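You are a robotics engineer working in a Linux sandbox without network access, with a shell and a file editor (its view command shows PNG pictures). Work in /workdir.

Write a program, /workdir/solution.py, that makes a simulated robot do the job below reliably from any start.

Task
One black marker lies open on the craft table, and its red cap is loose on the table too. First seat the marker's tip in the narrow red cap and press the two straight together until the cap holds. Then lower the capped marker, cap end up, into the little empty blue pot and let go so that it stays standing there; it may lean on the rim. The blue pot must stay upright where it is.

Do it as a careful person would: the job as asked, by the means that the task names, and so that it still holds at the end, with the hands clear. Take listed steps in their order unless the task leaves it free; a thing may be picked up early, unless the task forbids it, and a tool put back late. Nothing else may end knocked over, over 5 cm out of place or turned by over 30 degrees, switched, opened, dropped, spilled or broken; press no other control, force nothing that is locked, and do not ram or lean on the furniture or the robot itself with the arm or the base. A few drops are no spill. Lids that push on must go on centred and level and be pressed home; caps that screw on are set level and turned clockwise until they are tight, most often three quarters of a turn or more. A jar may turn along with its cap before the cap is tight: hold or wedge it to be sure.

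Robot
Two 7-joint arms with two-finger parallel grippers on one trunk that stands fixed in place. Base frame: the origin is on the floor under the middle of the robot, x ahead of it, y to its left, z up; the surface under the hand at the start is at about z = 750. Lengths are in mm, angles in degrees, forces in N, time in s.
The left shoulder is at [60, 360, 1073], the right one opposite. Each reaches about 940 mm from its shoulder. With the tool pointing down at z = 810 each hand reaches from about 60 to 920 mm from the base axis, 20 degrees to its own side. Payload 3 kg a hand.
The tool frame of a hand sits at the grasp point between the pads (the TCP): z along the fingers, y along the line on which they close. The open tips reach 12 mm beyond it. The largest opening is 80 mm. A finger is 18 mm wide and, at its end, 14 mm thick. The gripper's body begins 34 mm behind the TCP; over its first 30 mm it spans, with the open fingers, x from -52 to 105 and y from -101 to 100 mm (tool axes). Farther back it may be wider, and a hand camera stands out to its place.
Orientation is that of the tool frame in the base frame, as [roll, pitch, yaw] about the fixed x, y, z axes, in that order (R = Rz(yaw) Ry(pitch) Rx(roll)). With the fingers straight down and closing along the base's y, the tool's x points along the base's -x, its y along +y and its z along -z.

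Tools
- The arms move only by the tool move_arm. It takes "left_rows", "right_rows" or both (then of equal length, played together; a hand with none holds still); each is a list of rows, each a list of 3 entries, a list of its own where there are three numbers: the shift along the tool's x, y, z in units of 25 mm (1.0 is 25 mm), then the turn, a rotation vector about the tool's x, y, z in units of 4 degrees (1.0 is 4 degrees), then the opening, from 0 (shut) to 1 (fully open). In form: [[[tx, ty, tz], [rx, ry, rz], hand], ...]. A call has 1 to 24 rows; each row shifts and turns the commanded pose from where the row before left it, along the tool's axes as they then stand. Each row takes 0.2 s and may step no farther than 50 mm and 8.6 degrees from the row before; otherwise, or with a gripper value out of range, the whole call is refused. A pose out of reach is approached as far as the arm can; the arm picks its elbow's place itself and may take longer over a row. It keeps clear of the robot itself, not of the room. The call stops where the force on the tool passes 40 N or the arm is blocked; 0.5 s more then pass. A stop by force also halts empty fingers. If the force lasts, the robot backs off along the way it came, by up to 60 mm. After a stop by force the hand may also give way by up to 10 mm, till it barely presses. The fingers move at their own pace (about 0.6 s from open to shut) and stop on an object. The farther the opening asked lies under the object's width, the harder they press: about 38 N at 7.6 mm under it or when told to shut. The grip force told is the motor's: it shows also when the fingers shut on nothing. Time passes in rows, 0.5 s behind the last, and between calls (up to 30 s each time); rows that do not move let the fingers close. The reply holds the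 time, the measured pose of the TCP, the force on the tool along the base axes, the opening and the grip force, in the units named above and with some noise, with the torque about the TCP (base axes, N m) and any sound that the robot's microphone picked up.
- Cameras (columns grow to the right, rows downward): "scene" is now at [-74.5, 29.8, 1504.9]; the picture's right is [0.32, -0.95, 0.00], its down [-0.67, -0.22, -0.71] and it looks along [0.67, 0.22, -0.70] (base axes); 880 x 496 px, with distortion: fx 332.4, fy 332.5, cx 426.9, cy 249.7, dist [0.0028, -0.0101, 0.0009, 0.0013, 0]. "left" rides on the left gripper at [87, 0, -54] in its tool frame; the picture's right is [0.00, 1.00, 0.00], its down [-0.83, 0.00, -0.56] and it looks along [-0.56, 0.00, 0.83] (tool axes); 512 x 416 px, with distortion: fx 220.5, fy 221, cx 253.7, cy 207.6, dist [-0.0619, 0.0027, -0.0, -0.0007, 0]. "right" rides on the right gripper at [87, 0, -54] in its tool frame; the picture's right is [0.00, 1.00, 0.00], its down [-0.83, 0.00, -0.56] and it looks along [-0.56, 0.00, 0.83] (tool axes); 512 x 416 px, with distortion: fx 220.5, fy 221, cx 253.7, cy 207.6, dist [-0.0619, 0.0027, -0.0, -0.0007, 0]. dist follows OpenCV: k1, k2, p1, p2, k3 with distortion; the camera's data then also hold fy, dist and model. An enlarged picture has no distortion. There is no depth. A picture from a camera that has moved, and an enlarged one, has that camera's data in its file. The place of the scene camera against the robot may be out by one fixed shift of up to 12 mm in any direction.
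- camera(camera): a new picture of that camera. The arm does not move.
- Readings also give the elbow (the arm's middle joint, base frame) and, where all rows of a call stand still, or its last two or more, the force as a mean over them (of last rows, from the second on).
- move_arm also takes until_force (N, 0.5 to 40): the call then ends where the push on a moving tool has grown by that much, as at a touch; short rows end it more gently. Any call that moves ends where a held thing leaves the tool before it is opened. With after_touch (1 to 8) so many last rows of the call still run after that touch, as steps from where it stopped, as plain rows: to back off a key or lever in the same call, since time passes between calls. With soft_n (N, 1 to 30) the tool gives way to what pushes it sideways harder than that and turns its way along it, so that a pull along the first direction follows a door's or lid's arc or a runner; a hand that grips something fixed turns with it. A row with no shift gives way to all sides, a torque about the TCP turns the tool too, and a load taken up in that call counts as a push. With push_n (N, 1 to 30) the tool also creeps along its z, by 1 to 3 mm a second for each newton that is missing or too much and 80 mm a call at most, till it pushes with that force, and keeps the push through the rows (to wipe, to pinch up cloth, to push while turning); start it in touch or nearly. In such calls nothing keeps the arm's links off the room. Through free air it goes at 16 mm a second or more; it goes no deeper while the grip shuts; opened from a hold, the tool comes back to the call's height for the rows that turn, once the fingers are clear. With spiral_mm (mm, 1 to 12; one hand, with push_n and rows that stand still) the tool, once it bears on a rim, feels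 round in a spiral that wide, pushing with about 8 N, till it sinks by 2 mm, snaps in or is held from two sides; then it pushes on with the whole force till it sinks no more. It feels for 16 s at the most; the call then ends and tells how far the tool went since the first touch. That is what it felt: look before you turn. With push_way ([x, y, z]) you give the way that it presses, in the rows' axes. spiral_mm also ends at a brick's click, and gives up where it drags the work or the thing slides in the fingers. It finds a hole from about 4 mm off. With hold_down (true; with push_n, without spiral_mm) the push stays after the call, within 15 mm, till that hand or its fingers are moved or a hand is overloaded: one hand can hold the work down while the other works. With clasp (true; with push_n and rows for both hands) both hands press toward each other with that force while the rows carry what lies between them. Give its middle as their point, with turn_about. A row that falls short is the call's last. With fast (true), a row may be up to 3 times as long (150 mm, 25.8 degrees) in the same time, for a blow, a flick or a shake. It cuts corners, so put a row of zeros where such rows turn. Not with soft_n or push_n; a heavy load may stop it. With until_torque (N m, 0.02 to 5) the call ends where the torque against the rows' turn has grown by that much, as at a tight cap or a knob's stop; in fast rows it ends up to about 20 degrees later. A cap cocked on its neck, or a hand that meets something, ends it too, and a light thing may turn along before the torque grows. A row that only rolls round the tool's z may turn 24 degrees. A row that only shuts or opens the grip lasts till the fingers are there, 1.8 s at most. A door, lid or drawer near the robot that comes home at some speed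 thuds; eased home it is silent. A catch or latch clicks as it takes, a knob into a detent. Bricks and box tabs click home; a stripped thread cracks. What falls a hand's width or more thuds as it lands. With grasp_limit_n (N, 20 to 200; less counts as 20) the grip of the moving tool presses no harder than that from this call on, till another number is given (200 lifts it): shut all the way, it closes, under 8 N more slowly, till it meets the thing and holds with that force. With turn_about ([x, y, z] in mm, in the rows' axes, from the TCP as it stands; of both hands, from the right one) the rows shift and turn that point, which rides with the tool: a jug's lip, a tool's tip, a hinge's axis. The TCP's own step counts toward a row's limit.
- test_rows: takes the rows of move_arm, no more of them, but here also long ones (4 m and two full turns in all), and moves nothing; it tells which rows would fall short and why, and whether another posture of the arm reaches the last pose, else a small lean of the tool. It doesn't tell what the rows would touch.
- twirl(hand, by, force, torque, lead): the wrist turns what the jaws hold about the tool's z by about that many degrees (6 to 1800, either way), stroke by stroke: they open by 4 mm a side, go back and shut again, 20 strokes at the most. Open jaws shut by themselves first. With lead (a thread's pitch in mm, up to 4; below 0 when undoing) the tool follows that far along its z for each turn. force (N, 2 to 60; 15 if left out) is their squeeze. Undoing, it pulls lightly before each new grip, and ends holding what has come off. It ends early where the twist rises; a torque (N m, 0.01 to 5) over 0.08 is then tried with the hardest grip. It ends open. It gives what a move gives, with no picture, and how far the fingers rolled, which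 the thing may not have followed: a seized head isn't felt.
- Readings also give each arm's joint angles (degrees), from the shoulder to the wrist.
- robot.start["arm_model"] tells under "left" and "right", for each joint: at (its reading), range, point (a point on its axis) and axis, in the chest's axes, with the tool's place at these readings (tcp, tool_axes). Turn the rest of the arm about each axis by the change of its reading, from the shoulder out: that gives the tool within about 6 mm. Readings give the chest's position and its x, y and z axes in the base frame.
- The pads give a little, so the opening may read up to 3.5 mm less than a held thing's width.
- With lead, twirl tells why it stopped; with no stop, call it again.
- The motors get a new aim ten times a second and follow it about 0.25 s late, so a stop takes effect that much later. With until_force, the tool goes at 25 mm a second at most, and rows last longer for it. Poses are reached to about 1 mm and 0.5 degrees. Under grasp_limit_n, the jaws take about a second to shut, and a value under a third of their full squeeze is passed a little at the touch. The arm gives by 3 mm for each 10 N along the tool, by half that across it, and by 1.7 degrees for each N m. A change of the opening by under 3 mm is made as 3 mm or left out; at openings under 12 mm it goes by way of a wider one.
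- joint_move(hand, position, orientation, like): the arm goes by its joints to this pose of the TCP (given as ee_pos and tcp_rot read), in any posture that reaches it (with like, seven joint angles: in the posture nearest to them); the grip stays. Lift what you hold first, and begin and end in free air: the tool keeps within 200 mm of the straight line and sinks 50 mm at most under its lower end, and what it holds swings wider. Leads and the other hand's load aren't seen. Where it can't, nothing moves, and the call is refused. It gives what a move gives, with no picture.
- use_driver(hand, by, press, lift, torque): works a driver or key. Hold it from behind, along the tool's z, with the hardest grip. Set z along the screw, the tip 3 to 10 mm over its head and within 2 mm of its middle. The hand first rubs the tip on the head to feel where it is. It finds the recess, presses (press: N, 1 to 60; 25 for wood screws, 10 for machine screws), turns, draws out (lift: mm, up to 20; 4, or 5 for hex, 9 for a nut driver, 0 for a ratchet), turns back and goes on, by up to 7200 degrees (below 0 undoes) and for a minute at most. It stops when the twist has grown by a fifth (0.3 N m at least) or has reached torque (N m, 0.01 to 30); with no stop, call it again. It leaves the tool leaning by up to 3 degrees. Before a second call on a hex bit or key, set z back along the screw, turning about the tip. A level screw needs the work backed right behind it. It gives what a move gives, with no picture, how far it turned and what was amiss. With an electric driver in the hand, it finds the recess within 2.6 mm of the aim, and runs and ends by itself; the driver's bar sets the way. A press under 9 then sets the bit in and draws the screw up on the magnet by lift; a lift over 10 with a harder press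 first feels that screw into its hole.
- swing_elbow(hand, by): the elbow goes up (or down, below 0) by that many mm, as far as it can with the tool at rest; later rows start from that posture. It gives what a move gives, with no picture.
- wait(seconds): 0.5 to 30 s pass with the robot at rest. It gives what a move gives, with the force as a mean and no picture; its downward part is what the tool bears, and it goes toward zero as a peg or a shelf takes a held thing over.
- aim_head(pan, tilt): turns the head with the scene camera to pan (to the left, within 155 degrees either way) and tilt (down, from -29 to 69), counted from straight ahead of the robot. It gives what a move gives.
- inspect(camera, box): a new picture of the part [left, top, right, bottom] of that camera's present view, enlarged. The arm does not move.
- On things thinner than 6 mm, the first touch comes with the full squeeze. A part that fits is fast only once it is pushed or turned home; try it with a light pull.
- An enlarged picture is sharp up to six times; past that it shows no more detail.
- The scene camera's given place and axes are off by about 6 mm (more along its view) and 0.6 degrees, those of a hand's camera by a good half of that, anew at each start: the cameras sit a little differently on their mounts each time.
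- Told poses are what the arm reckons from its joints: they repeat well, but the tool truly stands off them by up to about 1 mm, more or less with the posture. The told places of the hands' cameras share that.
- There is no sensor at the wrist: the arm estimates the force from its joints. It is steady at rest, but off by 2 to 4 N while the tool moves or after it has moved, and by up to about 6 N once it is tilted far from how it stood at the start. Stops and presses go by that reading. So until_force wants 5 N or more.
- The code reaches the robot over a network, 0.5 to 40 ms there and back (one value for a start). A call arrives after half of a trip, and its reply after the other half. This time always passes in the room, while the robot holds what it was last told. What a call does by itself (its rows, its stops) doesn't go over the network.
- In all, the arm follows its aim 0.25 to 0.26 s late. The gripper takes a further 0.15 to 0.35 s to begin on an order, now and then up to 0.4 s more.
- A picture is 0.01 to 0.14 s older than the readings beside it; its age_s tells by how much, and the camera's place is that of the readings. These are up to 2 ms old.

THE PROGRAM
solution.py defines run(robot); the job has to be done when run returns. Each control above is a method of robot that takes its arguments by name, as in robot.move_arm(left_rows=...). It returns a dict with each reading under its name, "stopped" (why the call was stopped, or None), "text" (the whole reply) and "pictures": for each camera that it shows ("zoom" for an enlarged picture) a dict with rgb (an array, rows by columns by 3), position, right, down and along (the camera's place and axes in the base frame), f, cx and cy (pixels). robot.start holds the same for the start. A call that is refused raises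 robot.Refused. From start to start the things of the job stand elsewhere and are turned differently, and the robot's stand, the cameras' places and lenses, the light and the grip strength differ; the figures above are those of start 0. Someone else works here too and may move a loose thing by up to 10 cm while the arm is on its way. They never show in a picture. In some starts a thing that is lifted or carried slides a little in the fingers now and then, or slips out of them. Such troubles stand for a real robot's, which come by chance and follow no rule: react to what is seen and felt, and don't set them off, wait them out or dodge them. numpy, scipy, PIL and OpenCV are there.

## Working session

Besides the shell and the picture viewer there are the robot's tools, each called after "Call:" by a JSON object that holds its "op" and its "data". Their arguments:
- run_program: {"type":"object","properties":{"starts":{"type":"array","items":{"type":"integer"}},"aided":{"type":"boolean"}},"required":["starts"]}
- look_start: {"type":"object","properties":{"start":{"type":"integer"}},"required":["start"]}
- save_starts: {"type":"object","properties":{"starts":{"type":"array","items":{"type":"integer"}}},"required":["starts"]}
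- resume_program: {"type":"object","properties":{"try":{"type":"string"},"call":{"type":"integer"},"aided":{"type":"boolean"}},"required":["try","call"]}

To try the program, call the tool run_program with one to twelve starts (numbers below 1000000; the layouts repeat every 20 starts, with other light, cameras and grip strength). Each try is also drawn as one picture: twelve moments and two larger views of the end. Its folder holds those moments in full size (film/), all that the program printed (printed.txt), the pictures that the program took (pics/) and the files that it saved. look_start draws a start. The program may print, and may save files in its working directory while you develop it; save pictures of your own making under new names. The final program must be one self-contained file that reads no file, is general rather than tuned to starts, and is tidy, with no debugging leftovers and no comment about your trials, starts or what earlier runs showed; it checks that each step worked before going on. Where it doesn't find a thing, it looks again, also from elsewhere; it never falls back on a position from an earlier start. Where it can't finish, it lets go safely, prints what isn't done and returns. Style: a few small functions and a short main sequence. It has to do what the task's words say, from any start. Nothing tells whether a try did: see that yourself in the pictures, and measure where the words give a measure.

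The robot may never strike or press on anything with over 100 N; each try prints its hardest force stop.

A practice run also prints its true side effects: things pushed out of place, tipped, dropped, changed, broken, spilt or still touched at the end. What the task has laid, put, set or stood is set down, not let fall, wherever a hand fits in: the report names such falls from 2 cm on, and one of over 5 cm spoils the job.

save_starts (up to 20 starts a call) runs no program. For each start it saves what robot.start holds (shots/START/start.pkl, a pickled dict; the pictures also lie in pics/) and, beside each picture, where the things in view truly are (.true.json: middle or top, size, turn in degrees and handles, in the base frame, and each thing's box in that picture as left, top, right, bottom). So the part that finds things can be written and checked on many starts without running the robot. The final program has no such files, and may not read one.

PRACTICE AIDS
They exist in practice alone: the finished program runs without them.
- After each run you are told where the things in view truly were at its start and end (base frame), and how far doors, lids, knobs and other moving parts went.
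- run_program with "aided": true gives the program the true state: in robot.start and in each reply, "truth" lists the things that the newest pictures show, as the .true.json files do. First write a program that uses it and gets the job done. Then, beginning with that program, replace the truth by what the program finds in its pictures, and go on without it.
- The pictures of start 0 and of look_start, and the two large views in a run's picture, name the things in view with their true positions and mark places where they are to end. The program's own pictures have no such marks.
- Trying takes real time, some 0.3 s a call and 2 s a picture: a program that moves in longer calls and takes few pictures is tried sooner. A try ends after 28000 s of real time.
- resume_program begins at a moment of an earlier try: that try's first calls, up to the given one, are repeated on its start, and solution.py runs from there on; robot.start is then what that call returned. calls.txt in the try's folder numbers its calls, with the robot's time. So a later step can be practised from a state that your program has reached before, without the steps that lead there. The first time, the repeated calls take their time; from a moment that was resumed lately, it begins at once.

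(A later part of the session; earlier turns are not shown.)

Call:
{"op": "run_program", "data": {"starts": [100,101,102,103,104,105,106,107,108,109]}}

```text
start 100: the program ran to its end; ended at 131 s after 90 calls; force stops 0; side effects: none; picture: runs/026_start100/film.png
truly, at the start (base frame, mm): red marker middle [420.0, 7.0, 756.0], turned 180.0 degrees; painted mini pot middle [624.0, -182.0, 770.0], turned -142.0 degrees; royal blue marker cap middle [716.0, 186.0, 858.0], turned 3.0 degrees; ivory marker cap middle [728.0, 196.0, 857.0], turned 30.0 degrees; lilac marker cap middle [720.0, 174.0, 858.0], turned 160.0 degrees; white marker cap middle [687.0, 219.0, 839.0], turned 165.0 degrees; lemon yellow marker cap middle [680.0, 193.0, 838.0], turned -175.0 degrees; pale pink marker cap middle [712.0, 236.0, 840.0], turned 7.0 degrees; grey marker cap middle [693.0, 164.0, 845.0], turned -116.0 degrees; petrol marker cap middle [733.0, 245.0, 839.0], turned 38.0 degrees; grass green marker cap middle [765.0, 214.0, 857.0], turned 144.0 degrees; violet marker cap middle [741.0, 177.0, 849.0], turned -38.0 degrees; mint marker cap middle [706.0, 148.0, 842.0], turned -126.0 degrees; salmon marker cap middle [741.0, 161.0, 848.0], turned -87.0 degrees; lime marker cap middle [763.0, 181.0, 850.0], turned -23.0 degrees; pine green marker cap middle [777.0, 190.0, 851.0], turned 16.0 degrees
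truly, at the end (base frame, mm): red marker middle [626.0, -161.0, 803.0], turned 96.0 degrees; painted mini pot middle [624.0, -183.0, 770.0], turned -142.0 degrees; red marker cap middle [625.0, -138.0, 844.0], turned -90.0 degrees; sponge middle [575.0, 690.0, 766.0]; seed head middle [656.0, 96.0, 794.0], turned 180.0 degrees; statice sprig middle [641.0, 99.0, 793.0], turned 180.0 degrees; straw flower middle [670.0, 104.0, 799.0], turned 180.0 degrees; clay-filled pot middle [700.0, 442.0, 770.0], turned 180.0 degrees; small cotton boll middle [637.0, 109.0, 788.0], turned 180.0 degrees; bunny tail middle [654.0, 123.0, 799.0], turned 180.0 degrees; flat-back gem middle [639.0, 83.0, 752.0], turned 180.0 degrees; foam brush middle [707.0, 528.0, 763.0], turned -164.0 degrees; clay-filled pot middle [679.0, 367.0, 770.0], turned 30.0 degrees; dried flower pot middle [662.0, 112.0, 770.0], turned 180.0 degrees; mint marker cap middle [706.0, 148.0, 842.0], turned -126.0 degrees; label sheet middle [812.0, 13.0, 758.0], turned 179.0 degrees
The capped marker stands in the blue pot.

start 101: the program ran to its end; ended at 129 s after 91 calls; force stops 0; side effects: none; picture: runs/026_start101/film.png
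truly, at the start (base frame, mm): red marker middle [470.0, 7.0, 756.0], turned -180.0 degrees; painted mini pot middle [503.0, -348.0, 770.0], turned 85.0 degrees; grey marker cap middle [743.0, 164.0, 845.0], turned -116.0 degrees; lemon yellow marker cap middle [730.0, 193.0, 838.0], turned -175.0 degrees; royal blue marker cap middle [765.0, 186.0, 858.0], turned 3.0 degrees; mint marker cap middle [756.0, 148.0, 842.0], turned -126.0 degrees; lilac marker cap middle [769.0, 174.0, 858.0], turned 160.0 degrees; white marker cap middle [737.0, 219.0, 839.0], turned 165.0 degrees; bunny tail middle [704.0, 123.0, 799.0], turned -180.0 degrees; statice sprig middle [691.0, 99.0, 793.0], turned 180.0 degrees; ivory marker cap middle [778.0, 197.0, 857.0], turned 30.0 degrees; straw flower middle [720.0, 104.0, 799.0], turned -180.0 degrees; seed head middle [706.0, 96.0, 794.0], turned 180.0 degrees; small cotton boll middle [687.0, 109.0, 788.0], turned 180.0 degrees; cotton boll middle [698.0, 138.0, 791.0], turned -180.0 degrees; salmon marker cap middle [791.0, 161.0, 848.0], turned -87.0 degrees
truly, at the end (base frame, mm): red marker middle [503.0, -327.0, 802.0], turned 94.0 degrees; painted mini pot middle [503.0, -348.0, 770.0], turned 85.0 degrees; red marker cap middle [503.0, -302.0, 842.0], turned -89.0 degrees; sponge middle [625.0, 690.0, 766.0]; clay-filled pot middle [750.0, 442.0, 770.0], turned 180.0 degrees; clay-filled pot middle [728.0, 368.0, 770.0], turned 30.0 degrees; foam brush middle [757.0, 528.0, 763.0], turned -163.0 degrees; foam brush middle [776.0, 503.0, 765.0], turned -179.0 degrees; glitter tube middle [794.0, 613.0, 758.0], turned -57.0 degrees; sequin sachet middle [778.0, 637.0, 760.0], turned 177.0 degrees; foam brush middle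 [779.0, 515.0, 756.0], turned 161.0 degrees; steel dish middle [792.0, 621.0, 756.0], turned 180.0 degrees; clay-filled pot middle [825.0, 457.0, 771.0], turned -110.0 degrees; clay-filled pot middle [803.0, 382.0, 770.0], turned -40.0 degrees; pink paint jar lid middle [630.0, 900.0, 797.0], turned -90.0 degrees; pink paint jar middle [630.0, 900.0, 775.0], turned -90.0 degrees
The capped marker stands in the blue pot.

start 102: the program ran to its end; ended at 131 s after 90 calls; force stops 0; side effects: none; picture: runs/026_start102/film.png
truly, at the start (base frame, mm): red marker middle [520.0, 107.0, 756.0], turned 180.0 degrees; painted mini pot middle [634.0, -211.0, 770.0], turned 152.0 degrees; lemon yellow marker cap middle [780.0, 293.0, 838.0], turned -175.0 degrees; white marker cap middle [788.0, 319.0, 839.0], turned 165.0 degrees; grey marker cap middle [793.0, 264.0, 845.0], turned -116.0 degrees; royal blue marker cap middle [816.0, 286.0, 858.0], turned 3.0 degrees; lilac marker cap middle [820.0, 273.0, 858.0], turned 160.0 degrees; ivory marker cap middle [828.0, 296.0, 857.0], turned 30.0 degrees; mint marker cap middle [806.0, 248.0, 842.0], turned -126.0 degrees; pale pink marker cap middle [812.0, 336.0, 840.0], turned 7.0 degrees; red marker cap middle [518.0, 200.0, 770.0], turned 180.0 degrees; bunny tail middle [754.0, 223.0, 799.0], turned 180.0 degrees; cotton boll middle [748.0, 237.0, 791.0], turned 180.0 degrees; statice sprig middle [741.0, 199.0, 793.0], turned 180.0 degrees; small cotton boll middle [737.0, 209.0, 788.0], turned 180.0 degrees; straw flower middle [770.0, 204.0, 799.0], turned 180.0 degrees
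truly, at the end (base frame, mm): red marker middle [635.0, -192.0, 802.0], turned 67.0 degrees; painted mini pot middle [635.0, -213.0, 770.0], turned 152.0 degrees; red marker cap middle [635.0, -167.0, 842.0], turned -108.0 degrees; clay-filled pot middle [779.0, 467.0, 770.0], turned 30.0 degrees; clay-filled pot middle [800.0, 542.0, 770.0], turned 180.0 degrees; white marker cap middle [788.0, 319.0, 839.0], turned 165.0 degrees; statice sprig middle [741.0, 199.0, 793.0], turned 180.0 degrees; seed head middle [756.0, 196.0, 794.0], turned 180.0 degrees; lemon yellow marker cap middle [780.0, 293.0, 838.0], turned -175.0 degrees; foam brush middle [807.0, 628.0, 763.0], turned -164.0 degrees; pale pink marker cap middle [812.0, 336.0, 840.0], turned 7.0 degrees; flat-back gem middle [739.0, 183.0, 752.0], turned 180.0 degrees; straw flower middle [770.0, 204.0, 799.0], turned 180.0 degrees; foam brush middle [827.0, 603.0, 765.0], turned -179.0 degrees; small cotton boll middle [737.0, 209.0, 788.0], turned 180.0 degrees; clay-filled pot middle [853.0, 482.0, 770.0], turned -40.0 degrees
The capped marker stands in the blue pot.

start 103: the program ran to its end; ended at 135 s after 94 calls; force stops 0; side effects: none; picture: runs/026_start103/film.png
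truly, at the start (base frame, mm): red marker middle [520.0, 107.0, 756.0], turned 180.0 degrees; painted mini pot middle [722.0, -227.0, 770.0], turned 34.0 degrees; red marker cap middle [518.0, 200.0, 770.0], turned 180.0 degrees; lemon yellow marker cap middle [780.0, 293.0, 838.0], turned -175.0 degrees; grey marker cap middle [793.0, 264.0, 845.0], turned -116.0 degrees; statice sprig middle [741.0, 199.0, 793.0], turned 180.0 degrees; bunny tail middle [754.0, 223.0, 799.0], turned 180.0 degrees; small cotton boll middle [737.0, 209.0, 788.0], turned 180.0 degrees; mint marker cap middle [806.0, 248.0, 842.0], turned -126.0 degrees; white marker cap middle [788.0, 319.0, 839.0], turned 165.0 degrees; cotton boll middle [748.0, 237.0, 791.0], turned 180.0 degrees; royal blue marker cap middle [816.0, 286.0, 858.0], turned 3.0 degrees; straw flower middle [770.0, 204.0, 799.0], turned 180.0 degrees; seed head middle [756.0, 196.0, 794.0], turned 180.0 degrees; lilac marker cap middle [820.0, 273.0, 858.0], turned 160.0 degrees; ivory marker cap middle [828.0, 296.0, 857.0], turned 30.0 degrees
truly, at the end (base frame, mm): red marker middle [723.0, -209.0, 802.0], turned 87.0 degrees; painted mini pot middle [723.0, -230.0, 770.0], turned 35.0 degrees; red marker cap middle [722.0, -185.0, 842.0], turned -91.0 degrees; clay-filled pot middle [779.0, 467.0, 770.0], turned 30.0 degrees; clay-filled pot middle [800.0, 542.0, 770.0], turned 180.0 degrees; white marker cap middle [788.0, 319.0, 839.0], turned 165.0 degrees; label sheet middle [912.0, 113.0, 758.0], turned 179.0 degrees; seed head middle [756.0, 196.0, 794.0], turned 180.0 degrees; lemon yellow marker cap middle [780.0, 293.0, 838.0], turned -175.0 degrees; foam brush middle [807.0, 628.0, 763.0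], turned -164.0 degrees; statice sprig middle [741.0, 199.0, 793.0], turned 180.0 degrees; pale pink marker cap middle [812.0, 336.0, 840.0], turned 7.0 degrees; straw flower middle [770.0, 204.0, 799.0], turned 180.0 degrees; foam brush middle [827.0, 603.0, 765.0], turned -179.0 degrees; flat-back gem middle [739.0, 183.0, 752.0], turned 180.0 degrees; clay-filled pot middle [853.0, 482.0, 770.0], turned -40.0 degrees
The capped marker stands in the blue pot.

start 104: the program ran to its end; ended at 139 s after 98 calls; force stops 0; side effects: none; picture: runs/026_start104/film.png
truly, at the start (base frame, mm): red marker middle [520.0, 57.0, 756.0], turned -180.0 degrees; painted mini pot middle [739.0, -186.0, 770.0], turned 147.0 degrees; red marker cap middle [518.0, 150.0, 770.0], turned 180.0 degrees; statice sprig middle [741.0, 149.0, 793.0], turned 180.0 degrees; small cotton boll middle [737.0, 159.0, 788.0], turned 180.0 degrees; bunny tail middle [754.0, 173.0, 799.0], turned -180.0 degrees; cotton boll middle [748.0, 188.0, 791.0], turned -180.0 degrees; lemon yellow marker cap middle [780.0, 243.0, 838.0], turned -175.0 degrees; seed head middle [756.0, 146.0, 794.0], turned 180.0 degrees; grey marker cap middle [793.0, 214.0, 845.0], turned -116.0 degrees; straw flower middle [770.0, 154.0, 799.0], turned -180.0 degrees; white marker cap middle [787.0, 269.0, 839.0], turned 165.0 degrees; mint marker cap middle [806.0, 198.0, 842.0], turned -126.0 degrees; paper blossom middle [775.0, 191.0, 793.0], turned 180.0 degrees; berry sprig middle [777.0, 165.0, 795.0], turned 180.0 degrees; royal blue marker cap middle [815.0, 236.0, 858.0], turned 3.0 degrees
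truly, at the end (base frame, mm): red marker middle [741.0, -165.0, 802.0], turned 92.0 degrees; painted mini pot middle [739.0, -186.0, 770.0], turned 147.0 degrees; red marker cap middle [740.0, -141.0, 843.0], turned -91.0 degrees; seed head middle [756.0, 146.0, 794.0], turned 180.0 degrees; statice sprig middle [741.0, 149.0, 793.0], turned 180.0 degrees; straw flower middle [770.0, 154.0, 799.0], turned -180.0 degrees; label sheet middle [912.0, 64.0, 758.0], turned 179.0 degrees; small cotton boll middle [737.0, 159.0, 788.0], turned 180.0 degrees; flat-back gem middle [739.0, 133.0, 752.0], turned -180.0 degrees; berry sprig middle [777.0, 165.0, 795.0], turned 180.0 degrees; bunny tail middle [754.0, 173.0, 799.0], turned -180.0 degrees; dried flower pot middle [762.0, 162.0, 770.0], turned 180.0 degrees; mint marker cap middle [806.0, 198.0, 842.0], turned -126.0 degrees; clay-filled pot middle [778.0, 418.0, 770.0], turned 30.0 degrees; clay-filled pot middle [800.0, 492.0, 770.0], turned 180.0 degrees; golden yellow marker cap middle [858.0, 196.0, 847.0], turned -67.0 degrees
The capped marker stands in the blue pot.

start 105: the program ran to its end; ended at 135 s after 94 calls; force stops 0; side effects: none; picture: runs/026_start105/film.png
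truly, at the start (base frame, mm): red marker middle [470.0, 107.0, 756.0], turned 180.0 degrees; painted mini pot middle [656.0, -245.0, 770.0], turned -80.0 degrees; red marker cap middle [468.0, 200.0, 770.0], turned 180.0 degrees; lemon yellow marker cap middle [730.0, 293.0, 838.0], turned -175.0 degrees; grey marker cap middle [743.0, 264.0, 845.0], turned -116.0 degrees; statice sprig middle [691.0, 199.0, 793.0], turned 180.0 degrees; small cotton boll middle [687.0, 209.0, 788.0], turned 180.0 degrees; bunny tail middle [704.0, 223.0, 799.0], turned 180.0 degrees; cotton boll middle [698.0, 237.0, 791.0], turned 180.0 degrees; white marker cap middle [738.0, 319.0, 839.0], turned 165.0 degrees; royal blue marker cap middle [766.0, 286.0, 858.0], turned 3.0 degrees; seed head middle [706.0, 196.0, 794.0], turned 180.0 degrees; mint marker cap middle [756.0, 248.0, 842.0], turned -126.0 degrees; straw flower middle [720.0, 204.0, 799.0], turned 180.0 degrees; lilac marker cap middle [770.0, 274.0, 858.0], turned 160.0 degrees; paper blossom middle [725.0, 241.0, 793.0], turned 180.0 degrees
truly, at the end (base frame, mm): red marker middle [655.0, -224.0, 802.0], turned 93.0 degrees; painted mini pot middle [656.0, -245.0, 770.0], turned -80.0 degrees; red marker cap middle [655.0, -200.0, 843.0], turned -91.0 degrees; clay-filled pot middle [729.0, 467.0, 770.0], turned 30.0 degrees; clay-filled pot middle [750.0, 542.0, 770.0], turned 180.0 degrees; white marker cap middle [738.0, 319.0, 839.0], turned 165.0 degrees; foam brush middle [757.0, 628.0, 763.0], turned -164.0 degrees; pale pink marker cap middle [762.0, 336.0, 840.0], turned 7.0 degrees; foam brush middle [777.0, 603.0, 765.0], turned -179.0 degrees; lemon yellow marker cap middle [730.0, 293.0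, 838.0], turned -175.0 degrees; clay-filled pot middle [803.0, 482.0, 770.0], turned -40.0 degrees; foam brush middle [780.0, 615.0, 756.0], turned 161.0 degrees; glitter tube middle [780.0, 397.0, 758.0], turned -167.0 degrees; steel dish middle [779.0, 398.0, 756.0], turned 180.0 degrees; petrol marker cap middle [783.0, 345.0, 839.0], turned 38.0 degrees; clay-filled pot middle [825.0, 557.0, 771.0], turned -110.0 degrees
The capped marker stands in the blue pot.

start 106: the program ran to its end; ended at 133 s after 94 calls; force stops 0; side effects: none; picture: runs/026_start106/film.png
truly, at the start (base frame, mm): red marker middle [520.0, 57.0, 756.0], turned 180.0 degrees; painted mini pot middle [680.0, -288.0, 770.0], turned 120.0 degrees; lemon yellow marker cap middle [780.0, 243.0, 838.0], turned -175.0 degrees; grey marker cap middle [793.0, 214.0, 845.0], turned -116.0 degrees; royal blue marker cap middle [816.0, 236.0, 858.0], turned 3.0 degrees; white marker cap middle [788.0, 269.0, 839.0], turned 165.0 degrees; lilac marker cap middle [820.0, 223.0, 858.0], turned 160.0 degrees; mint marker cap middle [806.0, 198.0, 842.0], turned -126.0 degrees; red marker cap middle [518.0, 150.0, 770.0], turned 180.0 degrees; bunny tail middle [754.0, 173.0, 799.0], turned 180.0 degrees; statice sprig middle [741.0, 149.0, 793.0], turned 180.0 degrees; ivory marker cap middle [828.0, 246.0, 857.0], turned 30.0 degrees; small cotton boll middle [737.0, 159.0, 788.0], turned 180.0 degrees; cotton boll middle [748.0, 187.0, 791.0], turned 180.0 degrees; straw flower middle [770.0, 154.0, 799.0], turned 180.0 degrees; seed head middle [756.0, 146.0, 794.0], turned 180.0 degrees
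truly, at the end (base frame, mm): red marker middle [680.0, -267.0, 802.0], turned 84.0 degrees; painted mini pot middle [680.0, -288.0, 770.0], turned 120.0 degrees; red marker cap middle [680.0, -242.0, 842.0], turned -91.0 degrees; clay-filled pot middle [779.0, 417.0, 770.0], turned 30.0 degrees; clay-filled pot middle [800.0, 492.0, 770.0], turned 180.0 degrees; foam brush middle [807.0, 578.0, 763.0], turned -164.0 degrees; foam brush middle [827.0, 553.0, 765.0], turned -179.0 degrees; foam brush middle [829.0, 565.0, 756.0], turned 161.0 degrees; seed head middle [756.0, 146.0, 794.0], turned 180.0 degrees; statice sprig middle [741.0, 149.0, 793.0], turned 180.0 degrees; white marker cap middle [788.0, 269.0, 839.0], turned 165.0 degrees; straw flower middle [770.0, 154.0, 799.0], turned 180.0 degrees; clay-filled pot middle [853.0, 432.0, 770.0], turned -40.0 degrees; glitter tube middle [844.0, 663.0, 758.0], turned -57.0 degrees; flat-back gem middle [739.0, 133.0, 752.0], turned 180.0 degrees; label sheet middle [912.0, 63.0, 758.0], turned 179.0 degrees
The capped marker stands in the blue pot.

start 107: the program ran to its end; ended at 132 s after 93 calls; force stops 0; side effects: none; picture: runs/026_start107/film.png
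truly, at the start (base frame, mm): red marker middle [420.0, 7.0, 756.0], turned -180.0 degrees; painted mini pot middle [494.0, -414.0, 770.0], turned -167.0 degrees; red marker cap middle [418.0, 100.0, 770.0], turned 180.0 degrees; statice sprig middle [641.0, 99.0, 793.0], turned 180.0 degrees; small cotton boll middle [637.0, 109.0, 788.0], turned 180.0 degrees; seed head middle [656.0, 96.0, 794.0], turned 180.0 degrees; bunny tail middle [654.0, 123.0, 799.0], turned -180.0 degrees; straw flower middle [670.0, 104.0, 799.0], turned -180.0 degrees; grey marker cap middle [693.0, 164.0, 845.0], turned -116.0 degrees; cotton boll middle [648.0, 138.0, 791.0], turned -180.0 degrees; mint marker cap middle [706.0, 148.0, 842.0], turned -126.0 degrees; lemon yellow marker cap middle [680.0, 193.0, 838.0], turned -175.0 degrees; berry sprig middle [677.0, 115.0, 795.0], turned 180.0 degrees; lilac marker cap middle [719.0, 174.0, 858.0], turned 160.0 degrees; royal blue marker cap middle [715.0, 186.0, 858.0], turned 3.0 degrees; paper blossom middle [675.0, 141.0, 793.0], turned 180.0 degrees
truly, at the end (base frame, mm): red marker middle [494.0, -393.0, 802.0], turned 85.0 degrees; painted mini pot middle [494.0, -414.0, 770.0], turned -167.0 degrees; red marker cap middle [493.0, -369.0, 843.0], turned -90.0 degrees; sponge middle [575.0, 690.0, 766.0]; clay-filled pot middle [700.0, 442.0, 770.0], turned 180.0 degrees; foam brush middle [707.0, 528.0, 763.0], turned -163.0 degrees; clay-filled pot middle [678.0, 368.0, 770.0], turned 30.0 degrees; stopper middle [722.0, 605.0, 760.0], turned -57.0 degrees; white paint jar lid middle [580.0, 820.0, 797.0], turned -90.0 degrees; foam brush middle [726.0, 503.0, 765.0], turned -179.0 degrees; foam brush middle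 [729.0, 515.0, 756.0], turned 161.0 degrees; glitter tube middle [744.0, 613.0, 758.0], turned -57.0 degrees; white paint jar middle [580.0, 820.0, 775.0], turned -90.0 degrees; sequin sachet middle [728.0, 637.0, 760.0], turned 177.0 degrees; steel dish middle [742.0, 621.0, 756.0], turned 180.0 degrees; clay-filled pot middle [775.0, 457.0, 771.0], turned -110.0 degrees
The capped marker stands in the blue pot.

start 108: the program ran to its end; ended at 129 s after 96 calls; force stops 0; side effects: none; picture: runs/026_start108/film.png
truly, at the start (base frame, mm): red marker middle [420.0, 57.0, 756.0], turned 180.0 degrees; painted mini pot middle [489.0, -145.0, 770.0], turned -120.0 degrees; royal blue marker cap middle [716.0, 236.0, 858.0], turned 3.0 degrees; lilac marker cap middle [720.0, 224.0, 858.0], turned 160.0 degrees; ivory marker cap middle [728.0, 246.0, 857.0], turned 30.0 degrees; grey marker cap middle [693.0, 214.0, 845.0], turned -116.0 degrees; lemon yellow marker cap middle [680.0, 243.0, 838.0], turned -175.0 degrees; white marker cap middle [688.0, 269.0, 839.0], turned 165.0 degrees; mint marker cap middle [706.0, 198.0, 842.0], turned -126.0 degrees; violet marker cap middle [741.0, 227.0, 849.0], turned -38.0 degrees; salmon marker cap middle [741.0, 211.0, 848.0], turned -87.0 degrees; pale pink marker cap middle [712.0, 286.0, 840.0], turned 7.0 degrees; grass green marker cap middle [765.0, 264.0, 857.0], turned 144.0 degrees; lime marker cap middle [763.0, 231.0, 850.0], turned -23.0 degrees; petrol marker cap middle [733.0, 295.0, 839.0], turned 38.0 degrees; golden yellow marker cap middle [758.0, 196.0, 847.0], turned -67.0 degrees
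truly, at the end (base frame, mm): red marker middle [489.0, -125.0, 802.0], turned 90.0 degrees; painted mini pot middle [489.0, -146.0, 770.0], turned -120.0 degrees; red marker cap middle [488.0, -100.0, 842.0], turned -88.0 degrees; sponge middle [575.0, 740.0, 766.0]; clay-filled pot middle [700.0, 492.0, 770.0], turned 180.0 degrees; clay-filled pot middle [679.0, 417.0, 770.0], turned 30.0 degrees; foam brush middle [707.0, 578.0, 763.0], turned -164.0 degrees; foam brush middle [727.0, 553.0, 765.0], turned -179.0 degrees; foam brush middle [729.0, 565.0, 756.0], turned 161.0 degrees; statice sprig middle [641.0, 149.0, 793.0], turned 180.0 degrees; seed head middle [656.0, 146.0, 794.0], turned 180.0 degrees; clay-filled pot middle [753.0, 432.0, 770.0], turned -40.0 degrees; small cotton boll middle [637.0, 159.0, 788.0], turned 180.0 degrees; glitter tube middle [744.0, 663.0, 758.0], turned -57.0 degrees; clay-filled pot middle [775.0, 507.0, 771.0], turned -110.0 degrees; straw flower middle [670.0, 154.0, 799.0], turned 180.0 degrees
The capped marker stands in the blue pot.

start 109: the program ran to its end; ended at 130 s after 91 calls; force stops 0; side effects: none; picture: runs/026_start109/film.png
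truly, at the start (base frame, mm): red marker middle [520.0, 57.0, 756.0], turned -180.0 degrees; painted mini pot middle [491.0, -238.0, 770.0], turned -160.0 degrees; lemon yellow marker cap middle [780.0, 243.0, 838.0], turned -175.0 degrees; grey marker cap middle [793.0, 214.0, 845.0], turned -116.0 degrees; royal blue marker cap middle [815.0, 236.0, 858.0], turned 3.0 degrees; white marker cap middle [787.0, 269.0, 839.0], turned 165.0 degrees; lilac marker cap middle [819.0, 224.0, 858.0], turned 160.0 degrees; mint marker cap middle [806.0, 198.0, 842.0], turned -126.0 degrees; red marker cap middle [518.0, 150.0, 770.0], turned 180.0 degrees; bunny tail middle [754.0, 173.0, 799.0], turned -180.0 degrees; statice sprig middle [741.0, 149.0, 793.0], turned 180.0 degrees; ivory marker cap middle [828.0, 247.0, 857.0], turned 30.0 degrees; small cotton boll middle [737.0, 159.0, 788.0], turned 180.0 degrees; cotton boll middle [748.0, 188.0, 791.0], turned -180.0 degrees; straw flower middle [770.0, 154.0, 799.0], turned -180.0 degrees; pale pink marker cap middle [811.0, 286.0, 840.0], turned 7.0 degrees
truly, at the end (base frame, mm): red marker middle [493.0, -219.0, 802.0], turned 84.0 degrees; painted mini pot middle [492.0, -240.0, 770.0], turned -160.0 degrees; red marker cap middle [492.0, -195.0, 843.0], turned -90.0 degrees; clay-filled pot middle [778.0, 418.0, 770.0], turned 30.0 degrees; clay-filled pot middle [800.0, 492.0, 770.0], turned 180.0 degrees; foam brush middle [807.0, 578.0, 763.0], turned -163.0 degrees; foam brush middle [826.0, 553.0, 765.0], turned -179.0 degrees; foam brush middle [829.0, 565.0, 756.0], turned 161.0 degrees; clay-filled pot middle [853.0, 432.0, 770.0], turned -40.0 degrees; glitter tube middle [844.0, 663.0, 758.0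], turned -57.0 degrees; white marker cap middle [787.0, 269.0, 839.0], turned 165.0 degrees; steel dish middle [842.0, 671.0, 756.0], turned 180.0 degrees; sequin sachet middle [828.0, 687.0, 760.0], turned 177.0 degrees; pale pink marker cap middle [811.0, 286.0, 840.0], turned 7.0 degrees; clay-filled pot middle [875.0, 507.0, 771.0], turned -110.0 degrees; lemon yellow marker cap middle [780.0, 243.0, 838.0], turned -175.0 degrees
The capped marker stands in the blue pot.
```

View /workdir/runs/026_start104/film.png

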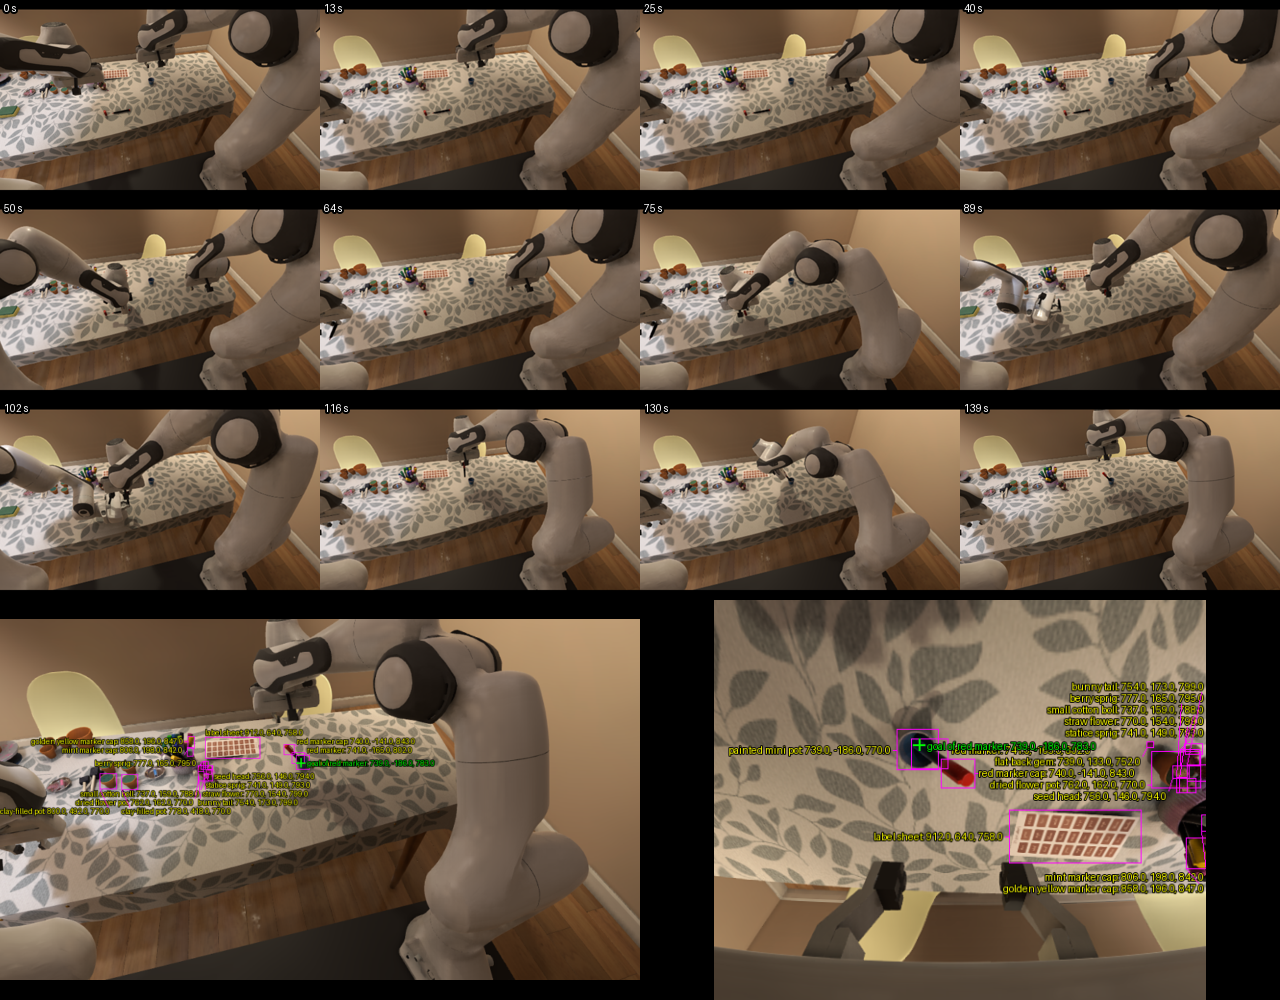

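```bash
cd /workdir && cp solution.py dev/clean_v26.py; ls runs/026_start104 runs/026_start104/film
```

```text
runs/026_start104:
calls.txt
film
film.png
pics
printed.txt
solution.py

runs/026_start104/film:
00_0s.png
01_13s.png
02_25s.png
03_40s.png
04_50s.png
05_64s.png
06_75s.png
07_89s.png
08_102s.png
09_116s.png
10_130s.png
11_139s.png
```

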